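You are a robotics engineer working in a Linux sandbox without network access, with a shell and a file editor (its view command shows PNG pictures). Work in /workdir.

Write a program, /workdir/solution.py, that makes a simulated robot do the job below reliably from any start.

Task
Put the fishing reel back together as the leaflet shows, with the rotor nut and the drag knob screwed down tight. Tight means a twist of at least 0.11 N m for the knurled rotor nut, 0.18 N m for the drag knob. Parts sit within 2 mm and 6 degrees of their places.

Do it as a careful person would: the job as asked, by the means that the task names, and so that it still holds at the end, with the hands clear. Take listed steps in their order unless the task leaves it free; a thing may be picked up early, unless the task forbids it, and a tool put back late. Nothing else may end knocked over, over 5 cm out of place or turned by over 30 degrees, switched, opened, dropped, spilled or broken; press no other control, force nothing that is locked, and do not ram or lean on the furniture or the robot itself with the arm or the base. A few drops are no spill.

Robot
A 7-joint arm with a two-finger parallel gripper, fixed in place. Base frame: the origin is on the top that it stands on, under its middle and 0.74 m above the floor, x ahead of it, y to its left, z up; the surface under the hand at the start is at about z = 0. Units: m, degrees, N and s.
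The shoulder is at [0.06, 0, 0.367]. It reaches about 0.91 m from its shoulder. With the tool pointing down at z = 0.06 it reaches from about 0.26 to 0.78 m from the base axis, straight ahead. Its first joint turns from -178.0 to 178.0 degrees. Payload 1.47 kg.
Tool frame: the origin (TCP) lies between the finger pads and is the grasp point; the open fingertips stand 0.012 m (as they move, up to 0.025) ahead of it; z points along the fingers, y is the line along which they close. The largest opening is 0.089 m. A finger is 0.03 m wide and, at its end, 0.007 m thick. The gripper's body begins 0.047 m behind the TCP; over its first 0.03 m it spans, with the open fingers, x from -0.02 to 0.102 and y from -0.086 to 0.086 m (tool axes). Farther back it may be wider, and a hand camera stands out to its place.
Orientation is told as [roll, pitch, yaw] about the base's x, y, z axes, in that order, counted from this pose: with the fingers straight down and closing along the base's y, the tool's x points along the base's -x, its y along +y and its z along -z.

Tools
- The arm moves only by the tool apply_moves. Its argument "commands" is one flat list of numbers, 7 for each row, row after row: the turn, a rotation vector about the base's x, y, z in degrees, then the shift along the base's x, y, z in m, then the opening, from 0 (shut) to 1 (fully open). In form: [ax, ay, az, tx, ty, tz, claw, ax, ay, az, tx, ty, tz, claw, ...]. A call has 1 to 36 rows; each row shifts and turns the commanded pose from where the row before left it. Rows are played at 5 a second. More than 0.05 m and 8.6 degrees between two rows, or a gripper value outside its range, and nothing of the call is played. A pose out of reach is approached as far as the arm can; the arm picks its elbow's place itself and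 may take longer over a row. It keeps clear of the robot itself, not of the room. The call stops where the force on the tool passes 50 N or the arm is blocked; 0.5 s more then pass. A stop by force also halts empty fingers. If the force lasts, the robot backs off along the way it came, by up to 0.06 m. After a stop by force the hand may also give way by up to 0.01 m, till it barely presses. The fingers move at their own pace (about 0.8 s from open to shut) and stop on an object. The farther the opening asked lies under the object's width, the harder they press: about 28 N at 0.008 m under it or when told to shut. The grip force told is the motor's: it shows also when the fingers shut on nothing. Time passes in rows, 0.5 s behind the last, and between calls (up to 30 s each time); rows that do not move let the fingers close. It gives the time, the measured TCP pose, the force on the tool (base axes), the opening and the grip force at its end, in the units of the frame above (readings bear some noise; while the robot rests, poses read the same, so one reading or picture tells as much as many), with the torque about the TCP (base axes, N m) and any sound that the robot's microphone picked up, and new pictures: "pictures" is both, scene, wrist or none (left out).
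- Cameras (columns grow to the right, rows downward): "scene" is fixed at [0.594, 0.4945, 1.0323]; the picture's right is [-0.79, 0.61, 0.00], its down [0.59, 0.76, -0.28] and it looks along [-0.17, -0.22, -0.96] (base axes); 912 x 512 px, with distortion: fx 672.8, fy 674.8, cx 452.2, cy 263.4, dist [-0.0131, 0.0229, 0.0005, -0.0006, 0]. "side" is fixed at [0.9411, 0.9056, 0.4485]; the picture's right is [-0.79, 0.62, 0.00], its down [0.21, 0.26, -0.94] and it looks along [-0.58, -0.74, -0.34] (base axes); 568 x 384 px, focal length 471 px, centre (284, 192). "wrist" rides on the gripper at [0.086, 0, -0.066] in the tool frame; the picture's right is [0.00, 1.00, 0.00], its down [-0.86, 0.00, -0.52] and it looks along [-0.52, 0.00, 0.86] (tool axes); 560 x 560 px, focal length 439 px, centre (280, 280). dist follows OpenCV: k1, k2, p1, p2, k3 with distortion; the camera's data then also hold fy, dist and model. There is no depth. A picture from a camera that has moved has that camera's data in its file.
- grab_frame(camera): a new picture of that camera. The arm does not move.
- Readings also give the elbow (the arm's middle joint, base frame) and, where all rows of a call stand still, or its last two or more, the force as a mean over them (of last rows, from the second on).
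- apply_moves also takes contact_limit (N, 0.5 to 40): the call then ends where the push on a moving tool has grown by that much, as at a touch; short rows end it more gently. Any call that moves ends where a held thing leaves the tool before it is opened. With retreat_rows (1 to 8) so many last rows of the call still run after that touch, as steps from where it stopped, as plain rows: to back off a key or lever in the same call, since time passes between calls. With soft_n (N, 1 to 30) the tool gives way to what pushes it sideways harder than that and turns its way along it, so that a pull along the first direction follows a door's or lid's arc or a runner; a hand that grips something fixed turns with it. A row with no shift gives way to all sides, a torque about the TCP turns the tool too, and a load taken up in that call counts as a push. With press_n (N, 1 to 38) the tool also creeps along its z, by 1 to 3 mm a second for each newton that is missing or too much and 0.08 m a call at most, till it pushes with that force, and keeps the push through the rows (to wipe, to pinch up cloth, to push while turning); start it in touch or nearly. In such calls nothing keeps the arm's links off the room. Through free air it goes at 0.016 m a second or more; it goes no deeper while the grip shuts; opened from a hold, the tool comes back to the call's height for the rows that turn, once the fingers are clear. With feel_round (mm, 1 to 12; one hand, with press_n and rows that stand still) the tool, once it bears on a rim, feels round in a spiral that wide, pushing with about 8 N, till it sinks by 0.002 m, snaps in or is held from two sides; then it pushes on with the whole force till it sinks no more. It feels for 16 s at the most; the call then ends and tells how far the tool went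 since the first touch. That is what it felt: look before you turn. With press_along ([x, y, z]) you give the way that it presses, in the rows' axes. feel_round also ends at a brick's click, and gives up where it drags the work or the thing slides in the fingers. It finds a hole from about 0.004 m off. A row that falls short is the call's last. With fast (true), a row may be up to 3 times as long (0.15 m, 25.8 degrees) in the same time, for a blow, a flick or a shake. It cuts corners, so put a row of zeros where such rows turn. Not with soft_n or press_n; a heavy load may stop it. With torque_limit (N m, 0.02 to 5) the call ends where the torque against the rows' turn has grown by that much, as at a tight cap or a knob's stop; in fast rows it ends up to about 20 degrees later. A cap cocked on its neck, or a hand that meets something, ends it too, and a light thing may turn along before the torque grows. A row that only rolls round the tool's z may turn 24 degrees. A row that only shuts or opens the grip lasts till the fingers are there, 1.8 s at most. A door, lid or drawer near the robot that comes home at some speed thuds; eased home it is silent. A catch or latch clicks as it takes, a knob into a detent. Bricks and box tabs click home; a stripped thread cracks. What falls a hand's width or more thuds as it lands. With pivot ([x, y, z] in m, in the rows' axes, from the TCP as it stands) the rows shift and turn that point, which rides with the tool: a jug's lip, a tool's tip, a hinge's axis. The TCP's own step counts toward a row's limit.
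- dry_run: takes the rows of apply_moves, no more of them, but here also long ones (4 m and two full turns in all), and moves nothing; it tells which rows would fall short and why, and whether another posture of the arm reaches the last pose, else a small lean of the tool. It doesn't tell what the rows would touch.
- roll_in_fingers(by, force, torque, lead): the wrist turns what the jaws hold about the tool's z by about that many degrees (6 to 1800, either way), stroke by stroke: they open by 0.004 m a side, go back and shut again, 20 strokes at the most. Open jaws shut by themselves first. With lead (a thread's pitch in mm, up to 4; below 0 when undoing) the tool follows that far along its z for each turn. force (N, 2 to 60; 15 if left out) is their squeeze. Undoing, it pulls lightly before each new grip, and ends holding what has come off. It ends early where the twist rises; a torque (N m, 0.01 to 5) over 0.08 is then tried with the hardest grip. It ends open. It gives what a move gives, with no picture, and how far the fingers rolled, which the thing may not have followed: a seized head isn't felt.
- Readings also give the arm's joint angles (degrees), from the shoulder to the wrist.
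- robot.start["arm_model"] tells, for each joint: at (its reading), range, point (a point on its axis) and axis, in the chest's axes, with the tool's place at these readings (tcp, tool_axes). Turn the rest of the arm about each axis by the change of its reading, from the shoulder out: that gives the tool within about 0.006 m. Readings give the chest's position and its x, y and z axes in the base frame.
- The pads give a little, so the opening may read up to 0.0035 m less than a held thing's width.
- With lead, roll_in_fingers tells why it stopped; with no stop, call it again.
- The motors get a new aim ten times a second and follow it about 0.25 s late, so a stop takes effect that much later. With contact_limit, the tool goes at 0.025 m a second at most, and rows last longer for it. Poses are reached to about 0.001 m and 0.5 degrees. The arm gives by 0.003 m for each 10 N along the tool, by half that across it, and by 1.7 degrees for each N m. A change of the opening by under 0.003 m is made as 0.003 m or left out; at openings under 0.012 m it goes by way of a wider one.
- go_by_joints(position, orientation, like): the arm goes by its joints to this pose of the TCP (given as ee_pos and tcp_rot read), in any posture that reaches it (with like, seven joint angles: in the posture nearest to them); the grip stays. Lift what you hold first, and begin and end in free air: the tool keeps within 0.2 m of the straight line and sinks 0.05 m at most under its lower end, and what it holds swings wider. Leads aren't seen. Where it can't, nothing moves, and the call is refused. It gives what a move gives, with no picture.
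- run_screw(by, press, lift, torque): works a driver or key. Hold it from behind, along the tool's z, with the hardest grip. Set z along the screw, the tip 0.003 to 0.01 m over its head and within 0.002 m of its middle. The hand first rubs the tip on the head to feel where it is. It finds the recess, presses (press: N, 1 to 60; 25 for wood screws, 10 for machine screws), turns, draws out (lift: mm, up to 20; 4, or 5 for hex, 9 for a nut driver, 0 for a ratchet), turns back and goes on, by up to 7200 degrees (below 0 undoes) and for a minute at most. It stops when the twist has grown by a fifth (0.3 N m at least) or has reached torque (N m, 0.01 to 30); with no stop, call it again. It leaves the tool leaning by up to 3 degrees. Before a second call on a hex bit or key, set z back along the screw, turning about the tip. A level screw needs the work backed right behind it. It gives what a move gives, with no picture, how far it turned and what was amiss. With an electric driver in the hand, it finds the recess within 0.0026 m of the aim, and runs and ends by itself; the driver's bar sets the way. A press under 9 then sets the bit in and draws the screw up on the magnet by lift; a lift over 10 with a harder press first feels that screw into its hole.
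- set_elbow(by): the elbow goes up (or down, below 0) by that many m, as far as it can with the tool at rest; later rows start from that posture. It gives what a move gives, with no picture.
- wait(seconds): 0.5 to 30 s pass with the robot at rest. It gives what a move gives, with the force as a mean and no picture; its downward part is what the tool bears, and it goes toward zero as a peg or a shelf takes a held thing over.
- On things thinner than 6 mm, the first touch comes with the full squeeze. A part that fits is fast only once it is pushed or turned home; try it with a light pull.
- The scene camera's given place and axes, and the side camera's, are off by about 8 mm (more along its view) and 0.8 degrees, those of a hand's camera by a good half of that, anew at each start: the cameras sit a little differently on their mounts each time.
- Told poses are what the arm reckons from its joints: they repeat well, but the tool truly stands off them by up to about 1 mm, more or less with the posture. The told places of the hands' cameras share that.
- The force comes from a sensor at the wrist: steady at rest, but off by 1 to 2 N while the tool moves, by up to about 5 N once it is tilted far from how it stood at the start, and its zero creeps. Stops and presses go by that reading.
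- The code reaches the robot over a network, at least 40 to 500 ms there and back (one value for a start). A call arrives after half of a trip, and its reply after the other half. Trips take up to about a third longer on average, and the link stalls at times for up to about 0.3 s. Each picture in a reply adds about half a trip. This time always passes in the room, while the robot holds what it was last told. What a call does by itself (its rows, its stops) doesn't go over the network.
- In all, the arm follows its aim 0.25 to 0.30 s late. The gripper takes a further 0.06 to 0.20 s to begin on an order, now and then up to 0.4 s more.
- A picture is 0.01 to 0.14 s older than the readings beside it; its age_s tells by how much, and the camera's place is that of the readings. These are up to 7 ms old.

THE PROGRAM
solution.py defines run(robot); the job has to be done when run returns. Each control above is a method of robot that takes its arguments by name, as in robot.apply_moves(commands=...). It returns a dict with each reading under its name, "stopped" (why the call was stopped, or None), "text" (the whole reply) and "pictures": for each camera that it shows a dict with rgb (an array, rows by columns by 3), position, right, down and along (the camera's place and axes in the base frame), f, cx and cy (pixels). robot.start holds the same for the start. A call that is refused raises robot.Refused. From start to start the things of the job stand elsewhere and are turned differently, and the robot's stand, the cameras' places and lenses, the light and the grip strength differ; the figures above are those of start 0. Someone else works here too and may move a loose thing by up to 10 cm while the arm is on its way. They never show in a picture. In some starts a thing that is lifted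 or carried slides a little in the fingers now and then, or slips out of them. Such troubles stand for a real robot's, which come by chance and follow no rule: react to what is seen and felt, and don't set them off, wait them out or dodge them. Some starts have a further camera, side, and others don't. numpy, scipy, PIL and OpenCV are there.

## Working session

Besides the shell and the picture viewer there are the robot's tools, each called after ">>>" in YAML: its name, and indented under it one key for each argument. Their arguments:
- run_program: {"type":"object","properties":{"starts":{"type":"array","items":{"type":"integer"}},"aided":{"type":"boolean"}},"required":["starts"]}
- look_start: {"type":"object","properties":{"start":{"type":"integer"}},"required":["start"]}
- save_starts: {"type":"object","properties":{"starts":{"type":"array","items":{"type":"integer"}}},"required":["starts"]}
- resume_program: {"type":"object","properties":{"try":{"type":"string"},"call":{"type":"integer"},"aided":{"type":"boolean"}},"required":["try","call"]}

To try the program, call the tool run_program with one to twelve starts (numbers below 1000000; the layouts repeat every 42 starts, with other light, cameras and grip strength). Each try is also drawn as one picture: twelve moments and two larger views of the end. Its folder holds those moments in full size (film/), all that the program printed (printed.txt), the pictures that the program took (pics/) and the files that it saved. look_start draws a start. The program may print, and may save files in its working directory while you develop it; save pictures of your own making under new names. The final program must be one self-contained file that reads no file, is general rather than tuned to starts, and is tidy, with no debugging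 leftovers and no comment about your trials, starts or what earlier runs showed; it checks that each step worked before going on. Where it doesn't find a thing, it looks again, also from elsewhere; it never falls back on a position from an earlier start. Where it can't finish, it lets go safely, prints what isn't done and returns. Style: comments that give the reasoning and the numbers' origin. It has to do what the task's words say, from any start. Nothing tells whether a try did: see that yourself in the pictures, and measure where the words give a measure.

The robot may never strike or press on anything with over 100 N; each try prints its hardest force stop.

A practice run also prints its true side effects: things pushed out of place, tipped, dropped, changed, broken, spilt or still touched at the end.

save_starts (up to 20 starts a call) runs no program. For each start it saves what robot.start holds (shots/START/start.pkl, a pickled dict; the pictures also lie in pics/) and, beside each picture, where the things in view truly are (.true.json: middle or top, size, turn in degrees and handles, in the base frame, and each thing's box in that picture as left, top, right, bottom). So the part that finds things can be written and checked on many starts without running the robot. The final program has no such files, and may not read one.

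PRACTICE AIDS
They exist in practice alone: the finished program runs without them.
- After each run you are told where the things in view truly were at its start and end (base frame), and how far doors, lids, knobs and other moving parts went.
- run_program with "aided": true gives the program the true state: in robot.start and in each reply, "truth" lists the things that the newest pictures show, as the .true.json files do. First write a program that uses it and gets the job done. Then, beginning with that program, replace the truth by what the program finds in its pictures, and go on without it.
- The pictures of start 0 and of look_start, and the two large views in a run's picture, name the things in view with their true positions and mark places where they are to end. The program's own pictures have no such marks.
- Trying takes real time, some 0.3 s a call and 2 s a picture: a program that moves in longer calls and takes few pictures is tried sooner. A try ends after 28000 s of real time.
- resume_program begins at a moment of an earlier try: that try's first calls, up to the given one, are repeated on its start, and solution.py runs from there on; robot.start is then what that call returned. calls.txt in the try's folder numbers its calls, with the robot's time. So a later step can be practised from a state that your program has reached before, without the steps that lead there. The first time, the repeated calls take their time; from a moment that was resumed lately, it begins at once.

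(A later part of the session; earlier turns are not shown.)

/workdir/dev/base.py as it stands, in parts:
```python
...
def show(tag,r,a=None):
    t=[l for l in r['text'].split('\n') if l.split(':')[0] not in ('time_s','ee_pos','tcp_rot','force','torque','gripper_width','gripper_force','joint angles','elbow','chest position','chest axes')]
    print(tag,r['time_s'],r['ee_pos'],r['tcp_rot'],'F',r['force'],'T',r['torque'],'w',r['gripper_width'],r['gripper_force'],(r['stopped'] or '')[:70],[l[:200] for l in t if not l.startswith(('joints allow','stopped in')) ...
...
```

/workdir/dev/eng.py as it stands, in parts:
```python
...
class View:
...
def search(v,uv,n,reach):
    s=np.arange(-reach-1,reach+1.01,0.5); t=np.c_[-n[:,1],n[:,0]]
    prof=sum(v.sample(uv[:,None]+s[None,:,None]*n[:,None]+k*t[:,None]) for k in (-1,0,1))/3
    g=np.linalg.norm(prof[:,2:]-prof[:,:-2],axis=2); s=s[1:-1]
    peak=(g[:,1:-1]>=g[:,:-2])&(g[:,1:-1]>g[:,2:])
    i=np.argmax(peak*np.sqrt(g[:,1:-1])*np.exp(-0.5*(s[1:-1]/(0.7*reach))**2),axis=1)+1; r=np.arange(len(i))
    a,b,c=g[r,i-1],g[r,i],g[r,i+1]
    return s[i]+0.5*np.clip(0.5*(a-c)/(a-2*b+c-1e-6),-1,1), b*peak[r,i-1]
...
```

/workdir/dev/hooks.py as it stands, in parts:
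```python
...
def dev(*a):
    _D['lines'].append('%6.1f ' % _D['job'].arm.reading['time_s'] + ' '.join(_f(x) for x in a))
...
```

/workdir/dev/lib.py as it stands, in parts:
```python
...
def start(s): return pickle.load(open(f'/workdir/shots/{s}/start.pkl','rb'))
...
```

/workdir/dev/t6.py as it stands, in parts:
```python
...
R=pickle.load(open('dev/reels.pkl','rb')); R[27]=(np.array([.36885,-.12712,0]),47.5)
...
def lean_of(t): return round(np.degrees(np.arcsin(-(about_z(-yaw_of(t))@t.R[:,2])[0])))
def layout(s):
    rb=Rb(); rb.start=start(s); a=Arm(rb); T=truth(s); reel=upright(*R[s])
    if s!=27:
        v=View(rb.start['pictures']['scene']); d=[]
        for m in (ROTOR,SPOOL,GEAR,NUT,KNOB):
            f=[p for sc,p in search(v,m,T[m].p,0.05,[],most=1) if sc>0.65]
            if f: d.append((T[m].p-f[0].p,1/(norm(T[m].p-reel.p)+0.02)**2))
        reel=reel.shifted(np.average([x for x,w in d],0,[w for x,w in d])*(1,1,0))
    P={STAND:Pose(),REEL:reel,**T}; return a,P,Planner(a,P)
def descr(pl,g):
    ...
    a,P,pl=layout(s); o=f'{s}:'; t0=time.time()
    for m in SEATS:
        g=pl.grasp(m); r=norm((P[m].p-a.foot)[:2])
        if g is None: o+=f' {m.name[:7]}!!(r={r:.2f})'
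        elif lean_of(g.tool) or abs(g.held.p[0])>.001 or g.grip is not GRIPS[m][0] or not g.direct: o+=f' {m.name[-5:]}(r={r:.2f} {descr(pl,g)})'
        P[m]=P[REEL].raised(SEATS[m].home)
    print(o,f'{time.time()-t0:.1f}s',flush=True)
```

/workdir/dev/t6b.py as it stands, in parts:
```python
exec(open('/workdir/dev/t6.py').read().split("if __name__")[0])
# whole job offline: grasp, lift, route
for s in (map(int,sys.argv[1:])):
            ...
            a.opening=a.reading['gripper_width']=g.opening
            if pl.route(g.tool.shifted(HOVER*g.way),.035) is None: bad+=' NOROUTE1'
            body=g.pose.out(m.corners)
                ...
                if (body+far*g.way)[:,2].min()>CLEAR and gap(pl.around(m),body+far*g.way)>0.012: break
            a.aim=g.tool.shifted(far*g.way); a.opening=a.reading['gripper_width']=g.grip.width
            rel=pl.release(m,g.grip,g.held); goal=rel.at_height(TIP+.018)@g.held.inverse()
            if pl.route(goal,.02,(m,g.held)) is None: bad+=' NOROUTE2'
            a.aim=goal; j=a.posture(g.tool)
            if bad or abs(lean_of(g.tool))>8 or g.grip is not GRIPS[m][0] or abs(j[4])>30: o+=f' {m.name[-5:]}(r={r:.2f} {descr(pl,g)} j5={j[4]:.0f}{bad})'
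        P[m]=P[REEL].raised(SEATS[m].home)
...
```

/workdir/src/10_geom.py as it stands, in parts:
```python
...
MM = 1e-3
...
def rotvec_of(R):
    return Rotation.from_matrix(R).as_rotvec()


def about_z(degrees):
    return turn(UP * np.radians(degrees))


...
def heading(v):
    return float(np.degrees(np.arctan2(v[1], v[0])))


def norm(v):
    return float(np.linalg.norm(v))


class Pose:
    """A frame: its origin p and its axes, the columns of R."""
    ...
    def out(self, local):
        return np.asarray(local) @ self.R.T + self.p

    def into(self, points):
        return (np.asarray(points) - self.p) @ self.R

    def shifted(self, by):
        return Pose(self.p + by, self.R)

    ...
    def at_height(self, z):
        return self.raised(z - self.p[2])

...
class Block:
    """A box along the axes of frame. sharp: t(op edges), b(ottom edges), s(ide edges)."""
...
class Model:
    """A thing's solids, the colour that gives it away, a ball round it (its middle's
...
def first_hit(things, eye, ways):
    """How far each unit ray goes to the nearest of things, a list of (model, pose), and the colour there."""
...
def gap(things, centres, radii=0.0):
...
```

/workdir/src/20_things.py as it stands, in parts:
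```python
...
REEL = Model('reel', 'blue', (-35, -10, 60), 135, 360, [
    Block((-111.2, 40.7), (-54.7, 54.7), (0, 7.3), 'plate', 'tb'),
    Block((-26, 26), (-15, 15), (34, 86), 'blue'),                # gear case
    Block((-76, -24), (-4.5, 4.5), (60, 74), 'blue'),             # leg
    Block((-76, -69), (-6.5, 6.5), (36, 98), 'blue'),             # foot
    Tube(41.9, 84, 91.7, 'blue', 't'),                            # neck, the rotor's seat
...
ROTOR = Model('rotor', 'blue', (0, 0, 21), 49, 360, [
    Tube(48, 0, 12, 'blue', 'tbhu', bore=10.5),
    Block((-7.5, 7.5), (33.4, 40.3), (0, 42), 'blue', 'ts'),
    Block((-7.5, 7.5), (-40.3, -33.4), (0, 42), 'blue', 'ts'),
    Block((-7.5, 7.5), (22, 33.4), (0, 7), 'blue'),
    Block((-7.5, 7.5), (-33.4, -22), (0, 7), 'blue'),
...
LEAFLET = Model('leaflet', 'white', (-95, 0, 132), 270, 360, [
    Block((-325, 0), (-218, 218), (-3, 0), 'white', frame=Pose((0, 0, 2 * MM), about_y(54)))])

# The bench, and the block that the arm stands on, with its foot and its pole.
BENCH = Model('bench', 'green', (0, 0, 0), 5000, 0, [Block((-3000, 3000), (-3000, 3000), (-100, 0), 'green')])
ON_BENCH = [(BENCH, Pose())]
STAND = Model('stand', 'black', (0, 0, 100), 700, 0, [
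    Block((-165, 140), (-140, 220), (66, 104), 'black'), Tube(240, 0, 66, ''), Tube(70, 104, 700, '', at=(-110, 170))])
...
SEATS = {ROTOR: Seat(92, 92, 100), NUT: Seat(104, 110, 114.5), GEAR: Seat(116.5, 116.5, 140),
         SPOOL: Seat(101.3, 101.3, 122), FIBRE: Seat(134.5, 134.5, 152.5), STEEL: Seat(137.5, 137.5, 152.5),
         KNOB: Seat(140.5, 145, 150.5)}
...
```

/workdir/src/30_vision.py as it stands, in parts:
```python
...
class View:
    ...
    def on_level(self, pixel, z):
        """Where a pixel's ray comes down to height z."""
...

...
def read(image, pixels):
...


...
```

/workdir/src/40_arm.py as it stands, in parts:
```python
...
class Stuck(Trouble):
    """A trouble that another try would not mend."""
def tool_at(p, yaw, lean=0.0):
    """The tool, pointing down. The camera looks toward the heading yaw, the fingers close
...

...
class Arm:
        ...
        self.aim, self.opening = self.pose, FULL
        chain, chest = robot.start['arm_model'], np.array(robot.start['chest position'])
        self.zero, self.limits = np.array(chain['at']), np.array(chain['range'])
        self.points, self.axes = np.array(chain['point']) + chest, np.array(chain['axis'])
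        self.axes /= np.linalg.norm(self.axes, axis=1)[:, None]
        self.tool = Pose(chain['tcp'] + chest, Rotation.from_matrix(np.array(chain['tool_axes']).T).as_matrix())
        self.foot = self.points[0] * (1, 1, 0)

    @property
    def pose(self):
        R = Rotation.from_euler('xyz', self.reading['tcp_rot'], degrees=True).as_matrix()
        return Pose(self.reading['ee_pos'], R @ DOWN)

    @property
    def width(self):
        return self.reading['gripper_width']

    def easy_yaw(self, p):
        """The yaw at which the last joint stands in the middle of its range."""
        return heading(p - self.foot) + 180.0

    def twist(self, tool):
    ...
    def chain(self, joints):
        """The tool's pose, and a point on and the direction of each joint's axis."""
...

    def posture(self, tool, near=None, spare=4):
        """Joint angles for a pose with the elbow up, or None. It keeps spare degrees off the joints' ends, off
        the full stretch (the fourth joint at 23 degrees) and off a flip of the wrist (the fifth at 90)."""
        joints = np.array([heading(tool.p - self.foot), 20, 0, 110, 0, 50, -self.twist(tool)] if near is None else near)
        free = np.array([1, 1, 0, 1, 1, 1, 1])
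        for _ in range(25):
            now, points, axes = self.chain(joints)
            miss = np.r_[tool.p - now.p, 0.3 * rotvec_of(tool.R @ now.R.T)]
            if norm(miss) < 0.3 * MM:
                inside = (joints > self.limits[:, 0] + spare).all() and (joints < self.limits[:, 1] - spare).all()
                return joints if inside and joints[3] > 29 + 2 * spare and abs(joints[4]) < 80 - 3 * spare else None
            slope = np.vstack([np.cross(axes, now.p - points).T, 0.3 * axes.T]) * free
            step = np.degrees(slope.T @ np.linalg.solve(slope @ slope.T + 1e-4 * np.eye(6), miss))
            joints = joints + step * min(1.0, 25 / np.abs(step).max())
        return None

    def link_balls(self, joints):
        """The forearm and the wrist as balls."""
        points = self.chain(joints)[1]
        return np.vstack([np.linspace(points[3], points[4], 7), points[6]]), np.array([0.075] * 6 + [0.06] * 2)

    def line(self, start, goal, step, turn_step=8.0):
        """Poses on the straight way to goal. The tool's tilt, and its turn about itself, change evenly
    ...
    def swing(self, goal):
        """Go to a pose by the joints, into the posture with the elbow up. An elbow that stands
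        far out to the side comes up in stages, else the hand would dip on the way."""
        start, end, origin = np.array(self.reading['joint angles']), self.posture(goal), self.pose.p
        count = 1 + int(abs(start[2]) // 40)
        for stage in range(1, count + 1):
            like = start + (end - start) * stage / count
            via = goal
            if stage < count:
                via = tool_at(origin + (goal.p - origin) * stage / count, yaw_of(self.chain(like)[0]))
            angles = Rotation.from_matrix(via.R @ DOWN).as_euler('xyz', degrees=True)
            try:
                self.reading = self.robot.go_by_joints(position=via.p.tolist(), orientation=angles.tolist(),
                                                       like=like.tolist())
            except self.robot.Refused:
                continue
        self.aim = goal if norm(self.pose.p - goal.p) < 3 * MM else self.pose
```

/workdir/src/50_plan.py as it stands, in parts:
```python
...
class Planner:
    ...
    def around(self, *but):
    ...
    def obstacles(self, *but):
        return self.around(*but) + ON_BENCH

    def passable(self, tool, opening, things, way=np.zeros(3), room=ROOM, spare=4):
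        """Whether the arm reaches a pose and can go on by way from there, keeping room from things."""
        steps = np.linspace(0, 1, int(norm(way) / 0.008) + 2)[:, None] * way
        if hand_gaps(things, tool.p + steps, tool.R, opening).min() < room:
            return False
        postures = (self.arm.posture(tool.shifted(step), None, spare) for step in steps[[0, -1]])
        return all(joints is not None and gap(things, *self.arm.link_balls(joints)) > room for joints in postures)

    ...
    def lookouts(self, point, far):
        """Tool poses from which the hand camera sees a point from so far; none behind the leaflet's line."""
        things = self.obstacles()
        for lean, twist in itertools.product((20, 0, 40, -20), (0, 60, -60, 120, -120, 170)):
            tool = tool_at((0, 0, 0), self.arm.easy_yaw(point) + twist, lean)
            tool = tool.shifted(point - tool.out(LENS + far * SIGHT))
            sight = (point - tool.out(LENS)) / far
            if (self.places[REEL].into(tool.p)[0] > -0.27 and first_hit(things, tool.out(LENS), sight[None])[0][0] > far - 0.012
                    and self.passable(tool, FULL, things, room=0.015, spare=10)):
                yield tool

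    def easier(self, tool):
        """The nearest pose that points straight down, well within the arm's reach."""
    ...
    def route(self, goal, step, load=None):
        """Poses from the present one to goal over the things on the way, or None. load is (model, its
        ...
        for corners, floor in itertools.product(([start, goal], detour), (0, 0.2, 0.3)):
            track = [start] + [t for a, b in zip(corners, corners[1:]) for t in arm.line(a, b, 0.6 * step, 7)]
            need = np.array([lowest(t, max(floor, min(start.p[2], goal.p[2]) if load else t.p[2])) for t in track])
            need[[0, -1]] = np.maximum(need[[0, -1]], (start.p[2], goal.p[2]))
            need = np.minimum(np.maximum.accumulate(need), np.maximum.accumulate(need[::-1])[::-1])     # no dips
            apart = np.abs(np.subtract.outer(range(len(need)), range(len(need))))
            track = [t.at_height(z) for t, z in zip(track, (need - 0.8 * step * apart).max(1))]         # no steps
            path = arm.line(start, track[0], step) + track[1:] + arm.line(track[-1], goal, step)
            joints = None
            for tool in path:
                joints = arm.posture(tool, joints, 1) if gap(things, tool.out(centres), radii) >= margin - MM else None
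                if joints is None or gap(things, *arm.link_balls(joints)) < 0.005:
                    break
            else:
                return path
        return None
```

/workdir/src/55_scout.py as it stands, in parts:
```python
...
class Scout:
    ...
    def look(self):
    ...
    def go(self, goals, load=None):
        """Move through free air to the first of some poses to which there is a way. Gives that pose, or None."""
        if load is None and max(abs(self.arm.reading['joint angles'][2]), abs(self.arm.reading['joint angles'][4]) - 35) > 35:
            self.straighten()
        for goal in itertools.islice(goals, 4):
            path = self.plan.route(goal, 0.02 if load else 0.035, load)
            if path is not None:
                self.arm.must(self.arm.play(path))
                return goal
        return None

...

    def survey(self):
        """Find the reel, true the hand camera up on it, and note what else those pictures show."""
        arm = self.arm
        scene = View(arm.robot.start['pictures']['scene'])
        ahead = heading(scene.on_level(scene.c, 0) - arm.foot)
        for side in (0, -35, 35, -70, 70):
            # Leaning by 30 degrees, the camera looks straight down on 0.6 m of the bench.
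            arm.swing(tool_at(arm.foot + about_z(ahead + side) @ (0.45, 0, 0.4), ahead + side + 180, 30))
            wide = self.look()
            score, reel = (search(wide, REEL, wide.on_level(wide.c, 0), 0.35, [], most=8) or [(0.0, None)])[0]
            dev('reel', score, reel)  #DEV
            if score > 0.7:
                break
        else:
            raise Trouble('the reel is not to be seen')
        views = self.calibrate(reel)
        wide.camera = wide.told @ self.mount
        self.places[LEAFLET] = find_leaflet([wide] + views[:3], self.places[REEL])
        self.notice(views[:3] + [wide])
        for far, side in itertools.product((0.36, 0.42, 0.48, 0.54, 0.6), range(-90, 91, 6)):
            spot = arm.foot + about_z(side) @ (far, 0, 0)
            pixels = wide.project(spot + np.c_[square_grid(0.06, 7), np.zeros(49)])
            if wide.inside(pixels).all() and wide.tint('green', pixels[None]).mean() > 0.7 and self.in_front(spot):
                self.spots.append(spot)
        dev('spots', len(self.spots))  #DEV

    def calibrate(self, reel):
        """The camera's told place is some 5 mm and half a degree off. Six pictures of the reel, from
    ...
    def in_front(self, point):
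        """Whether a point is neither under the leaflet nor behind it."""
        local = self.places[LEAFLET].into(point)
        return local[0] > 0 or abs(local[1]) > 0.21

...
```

View /workdir/start0/pics/000_side.png

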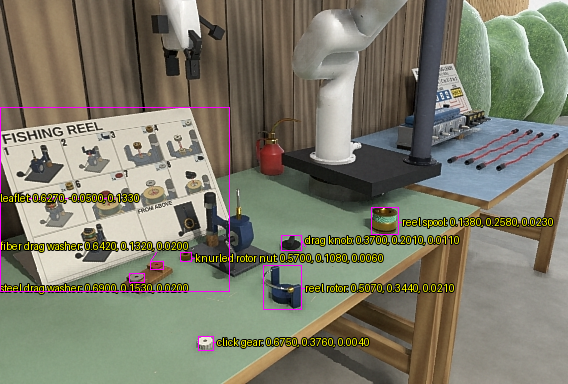

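```bash
cd /workdir && python3 - <<'E'
p='/workdir/src/20_things.py'; s=open(p).read()
s=s.replace('''
# The bench, and the block''','''# The wall stands about 0.3 m behind that edge; it is given in the leaflet's frame.
WALL = Model('wall', '', (-300, 0, 400), 800, 360, [Block((-450, -250), (-600, 600), (0, 800), '')])

# The bench, and the block''')
open(p,'w').write(s)
p='/workdir/src/40_arm.py'; s=open(p).read()
a=s.index("    def posture("); b=s.index("    def link_balls")
s=s[:a]+'''    def solve(self, tool, joints, free, spare):
        """Move the free joints by the least that brings the tool to a pose, as the robot itself does. None unless
        they keep spare degrees off their ends and off the full stretch, where the fourth stands at 23."""
        for _ in range(25):
            now, points, axes = self.chain(joints)
            miss = np.r_[tool.p - now.p, 0.3 * rotvec_of(tool.R @ now.R.T)]
            if norm(miss) < 0.3 * MM:
                inside = (joints > self.limits[:, 0] + spare).all() and (joints < self.limits[:, 1] - spare).all()
                return joints if inside and joints[3] > 29 + 2 * spare else None
            slope = np.vstack([np.cross(axes, now.p - points).T, 0.3 * axes.T]) * free
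            step = np.degrees(slope.T @ np.linalg.solve(slope @ slope.T + 1e-4 * np.eye(6), miss))
            joints = joints + step * min(1.0, 25 / np.abs(step).max())
        return None

    def posture(self, tool, spare=4):
        """Joint angles for a pose with the elbow up and the wrist well off a flip (the fifth at 90), or None."""
        guess = np.array([heading(tool.p - self.foot), 20, 0, 110, 0, 50, -self.twist(tool)])
        joints = self.solve(tool, guess, np.arange(7) != 2, spare)
        return joints if joints is not None and abs(joints[4]) < 80 - 3 * spare else None

'''+s[b:]
s=s.replace('''    def easy_yaw(''','''    @property
    def joints(self):
        return np.array(self.reading['joint angles'])

    def easy_yaw(''')
s=s.replace("np.array(self.reading['joint angles']), self.posture(goal)","self.joints, self.posture(goal)")
open(p,'w').write(s)
p='/workdir/src/50_plan.py'; s=open(p).read()
s=s.replace("self.arm.posture(tool.shifted(step), None, spare)","self.arm.posture(tool.shifted(step), spare)")
s=s.replace("return self.around(*but) + ON_BENCH\n","return self.around(*but) + ON_BENCH + [(WALL, self.places[LEAFLET])]\n")
s=s.replace('''            joints = None
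            for tool in path:
                joints = arm.posture(tool, joints, 1) if gap(things, tool.out(centres), radii) >= margin - MM else None
                if joints is None or gap(things, *arm.link_balls(joints)) < 0.005:
''','''            joints = arm.joints
            for tool in path:
                joints = arm.solve(tool, joints, 1, 0) if gap(things, tool.out(centres), radii) >= margin - MM else None
                if joints is None or abs(joints[4]) > 100 or gap(things, *arm.link_balls(joints)) < 0:
''')
s=s.replace('''; none behind the leaflet's line."""''','."""')
s=s.replace('''            if (self.places[REEL].into(tool.p)[0] > -0.27 and first_hit(things''','''            if (first_hit(things''')
open(p,'w').write(s)
p='/workdir/src/55_scout.py'; s=open(p).read()
s=s.replace("max(abs(self.arm.reading['joint angles'][2]), abs(self.arm.reading['joint angles'][4]) - 35) > 35","(np.abs(self.arm.joints[[2, 4]]) > (35, 70)).any()")
s=s.replace('''        """Whether a point is neither under the leaflet nor behind it."""''','''        """Whether a point is neither under the leaflet nor close to the wall."""''')
s=s.replace("return local[0] > 0 or abs(local[1]) > 0.21","return local[0] > (0 if abs(local[1]) < 0.21 else -0.15)")
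a=s.index("    def survey("); b=s.index("        views = self.calibrate(reel)")
s=s[:a]+'''    def bearings(self):
        """Headings at which to look for the reel: where the scene camera points, then where
        it seems to show the reel, then to both sides, though not so far as to come near the wall."""
        scene, foot = View(self.arm.robot.start['pictures']['scene']), self.arm.foot
        centre = scene.on_level(scene.c, 0)
        yield heading(centre - foot)
        yield from (heading(pose.p - foot) for score, pose in search(scene, REEL, centre, 0.5, []) if score > 0.5)
        yield from (heading(centre - foot) + side for side in (-20, 20))

    def survey(self):
        """Find the reel, true the hand camera up on it, and note what else those pictures show."""
        arm = self.arm
        for ahead in self.bearings():
            # Leaning by 30 degrees, the camera looks straight down on 0.6 m of the bench.
            arm.swing(tool_at(arm.foot + about_z(ahead) @ (0.45, 0, 0.4), ahead + 180, 30))
            wide = self.look()
            score, reel = (search(wide, REEL, wide.on_level(wide.c, 0), 0.35, [], most=8) or [(0.0, None)])[0]
            dev('reel', score, reel)  #DEV
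            if score > 0.7:
                break
        else:
            raise Stuck('the reel is not to be seen')
'''+s[b:]
open(p,'w').write(s)
p='/workdir/dev/t6b.py'; s=open(p).read()
s=s.replace("# whole job","""def route(a,pl,goal,*x):
    path=pl.route(goal,*x)
    track(a,path or []); 
    if path is None: a.reading['joint angles']=a.posture(goal,0)
    a.aim=goal; return path
def track(a,path):
    j=a.joints
    for t in path:
        k=a.solve(t,j,1,-1)
        if k is None: print('TRACK LOST',j.round()); break
        j=k; a.aim=t
    a.reading['joint angles']=j
# whole job""")
s=s.replace("    for m in SEATS:\n","    for m in SEATS:\n        if m is ROTOR or (np.abs(a.joints[[2,4]])>(35,70)).any(): a.aim=pl.easier(a.aim).at_height(.32); a.reading['joint angles']=a.posture(a.aim)\n")
s=s.replace("if pl.route(g.tool","if route(a,pl,g.tool").replace("if pl.route(goal,.02","if route(a,pl,goal,.02")
s=s.replace("a.aim=g.tool.shifted(far*g.way);","track(a,a.line(a.aim,g.tool,.01)); track(a,a.line(a.aim,g.tool.shifted(far*g.way),.01));")
s=s.replace("j5={j[4]:.0f}","j5={j[4]:.0f} end {a.joints[[2,4]].round()}").replace("abs(lean_of(g.tool))>8","abs(lean_of(g.tool))>24")
s=s.replace("print(o,f'","o+=' foot %.2f'%P[LEAFLET].into(a.foot)[0] if P[LEAFLET].into(a.foot)[0]<-.03 else ''\n    print(o,f'")
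open(p,'w').write(s)
p='/workdir/dev/t6.py'; s=open(p).read()
s=s.replace("P={STAND:Pose(),REEL:reel,**T};","P={STAND:Pose(),REEL:reel,LEAFLET:reel@Pose((-.22,0,0)),**T};")
open(p,'w').write(s)
E
(python3 dev/t6b.py $(seq 0 2 41) > /tmp/a.txt 2>&1 & python3 dev/t6b.py $(seq 1 2 41) > /tmp/b.txt 2>&1; wait); cat /tmp/a.txt /tmp/b.txt | grep -v ': [0-9]*s$' | cut -c1-260
```

```text
2: asher(r=0.81 G0 l40 o-8 b2.0 g3.6 z+15 j5=49 end [65. 47.]) 8s
6: asher(r=0.79 G0 l48 o-11 b2.0 g5.2 z+14 j5=61 end [80. 34.]) 6s
8: spool(r=0.20 G0 l-8 o-0 b13.0 g19.2 z+12 j5=-33 end [11. -3.]) 7s
16: steel w!!(r=0.81) REST:l24 asher(r=0.81 G0 l32 o-8 b2.0 g4.3 z+15 j5=40 end [-81.  23.]) 8s
26: r nut(r=0.24 G0 l-8 o0 b2.0 g2.7 z+0 j5=22 end [ 0. -1.] NOROUTE2) asher(r=0.79 G0 l32 o-8 b2.0 g4.3 z+15 j5=39 end [68. 52.]) 8s
38: asher(r=0.82 G0 l40 o-8 b2.0 g3.6 z+15 j5=47 end [68. 16.]) 7s
11: asher(r=0.21 G0 l-16 o-0 b2.0 g3.8 z+18 j5=66 end [-10.   3.]) asher(r=0.16 G0 l-16 o11 b2.0 g4.9 z+12 j5=68 end [-28.   9.]) 46s
37:  knob(r=0.80 G0 l32 o-8 b2.3 g4.0 z+0 j5=-6 end [ 33. -17.]) 5s
```

```bash
cd /workdir && ls -la . src dev && wc -l src/*
```

```text
.:
total 132
drwxr-xr-x  8 agent agent  4096 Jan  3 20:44 .
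drwxr-xr-x 22 root  root   4096 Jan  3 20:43 ..
drwxr-xr-x  2 agent agent  4096 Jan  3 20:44 dev
drwxr-xr-x  2 agent agent  4096 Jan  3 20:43 pics
drwxr-xr-x 71 agent agent  4096 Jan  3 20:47 runs
drwxr-xr-x 62 agent agent  4096 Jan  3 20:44 shots
-rw-r--r--  1 agent agent 92896 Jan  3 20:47 solution.py
drwxr-xr-x  2 agent agent  4096 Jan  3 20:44 src
drwxr-xr-x  3 agent agent  4096 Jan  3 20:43 start0

dev:
total 16356
drwxr-xr-x 2 agent agent    4096 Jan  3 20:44 .
drwxr-xr-x 8 agent agent    4096 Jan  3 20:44 ..
-rw-r--r-- 1 agent agent    6009 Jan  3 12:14 base.py
-rw-r--r-- 1 agent agent    2673 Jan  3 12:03 cal.py
-rw-r--r-- 1 agent agent    4174 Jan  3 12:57 cal14.pkl
-rw-r--r-- 1 agent agent    1900 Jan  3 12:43 col0.py
-rw-r--r-- 1 agent agent    3214 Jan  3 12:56 dims.py
-rw-r--r-- 1 agent agent    3416 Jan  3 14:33 drop.py
-rw-r--r-- 1 agent agent     807 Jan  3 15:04 dropdata.py
-rw-r--r-- 1 agent agent    1561 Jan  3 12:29 e1.py
-rw-r--r-- 1 agent agent     898 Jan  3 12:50 e2.py
-rw-r--r-- 1 agent agent     994 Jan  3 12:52 e3.py
-rw-r--r-- 1 agent agent    3707 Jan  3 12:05 eng.py
-rw-r--r-- 1 agent agent    1475 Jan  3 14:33 hooks.py
-rw-r--r-- 1 agent agent    2467 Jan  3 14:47 lab1.py
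-rw-r--r-- 1 agent agent    1029 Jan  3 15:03 landed.py
-rw-r--r-- 1 agent agent     187 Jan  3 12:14 last.sh
-rw-r--r-- 1 agent agent    3890 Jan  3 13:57 lib.py
-rw-r--r-- 1 agent agent     346 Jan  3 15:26 log.sh
-rw-r--r-- 1 agent agent  615081 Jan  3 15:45 m.png
-rw-r--r-- 1 agent agent    1584 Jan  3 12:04 m1.py
-rw-r--r-- 1 agent agent 2549185 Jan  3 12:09 m2.png
-rw-r--r-- 1 agent agent     957 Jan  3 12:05 m2.py
-rw-r--r-- 1 agent agent    1886 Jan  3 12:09 m3.py
-rw-r--r-- 1 agent agent     818 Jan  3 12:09 m4.py
-rw-r--r-- 1 agent agent     170 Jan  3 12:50 mk.sh
-rw-r--r-- 1 agent agent     596 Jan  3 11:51 mont.py
-rw-r--r-- 1 agent agent     684 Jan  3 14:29 moved.py
-rw-r--r-- 1 agent agent    4142 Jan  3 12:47 reels.pkl
-rw-r--r-- 1 agent agent     387 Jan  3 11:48 sheet.py
-rw-r--r-- 1 agent agent 3341113 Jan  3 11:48 sheet0.png
-rw-r--r-- 1 agent agent 3295320 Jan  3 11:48 sheet12.png
-rw-r--r-- 1 agent agent 3350789 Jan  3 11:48 sheet24.png
-rw-r--r-- 1 agent agent 3400323 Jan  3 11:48 sheet36.png
-rw-r--r-- 1 agent agent     846 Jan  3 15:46 slides.py
-rw-r--r-- 1 agent agent     888 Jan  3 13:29 state.py
-rw-r--r-- 1 agent agent     272 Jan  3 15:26 sum.sh
-rw-r--r-- 1 agent agent     882 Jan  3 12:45 t1.py
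-rw-r--r-- 1 agent agent     958 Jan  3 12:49 t2.py
-rw-r--r-- 1 agent agent    1340 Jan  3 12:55 t3.py
-rw-r--r-- 1 agent agent    1061 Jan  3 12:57 t4.py
-rw-r--r-- 1 agent agent     626 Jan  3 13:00 t5.py
-rw-r--r-- 1 agent agent    1753 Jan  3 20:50 t6.py
-rw-r--r-- 1 agent agent    2368 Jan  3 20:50 t6b.py
-rw-r--r-- 1 agent agent    1017 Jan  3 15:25 t7.py
-rw-r--r-- 1 agent agent    1155 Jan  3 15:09 t8.py
-rw-r--r-- 1 agent agent     768 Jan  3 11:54 truth.py

src:
total 112
drwxr-xr-x 2 agent agent  4096 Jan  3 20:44 .
drwxr-xr-x 8 agent agent  4096 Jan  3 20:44 ..
-rw-r--r-- 1 agent agent 10311 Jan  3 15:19 10_geom.py
-rw-r--r-- 1 agent agent  7162 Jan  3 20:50 20_things.py
-rw-r--r-- 1 agent agent 10234 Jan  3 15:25 30_vision.py
-rw-r--r-- 1 agent agent  8068 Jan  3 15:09 35_edges.py
-rw-r--r-- 1 agent agent 10851 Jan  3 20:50 40_arm.py
-rw-r--r-- 1 agent agent 14216 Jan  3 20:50 50_plan.py
-rw-r--r-- 1 agent agent 12893 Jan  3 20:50 55_scout.py
-rw-r--r-- 1 agent agent 17486 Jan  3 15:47 60_job.py
  261 src/10_geom.py
  124 src/20_things.py
  184 src/30_vision.py
  133 src/35_edges.py
  217 src/40_arm.py
  237 src/50_plan.py
  230 src/55_scout.py
  333 src/60_job.py
 1719 total
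```

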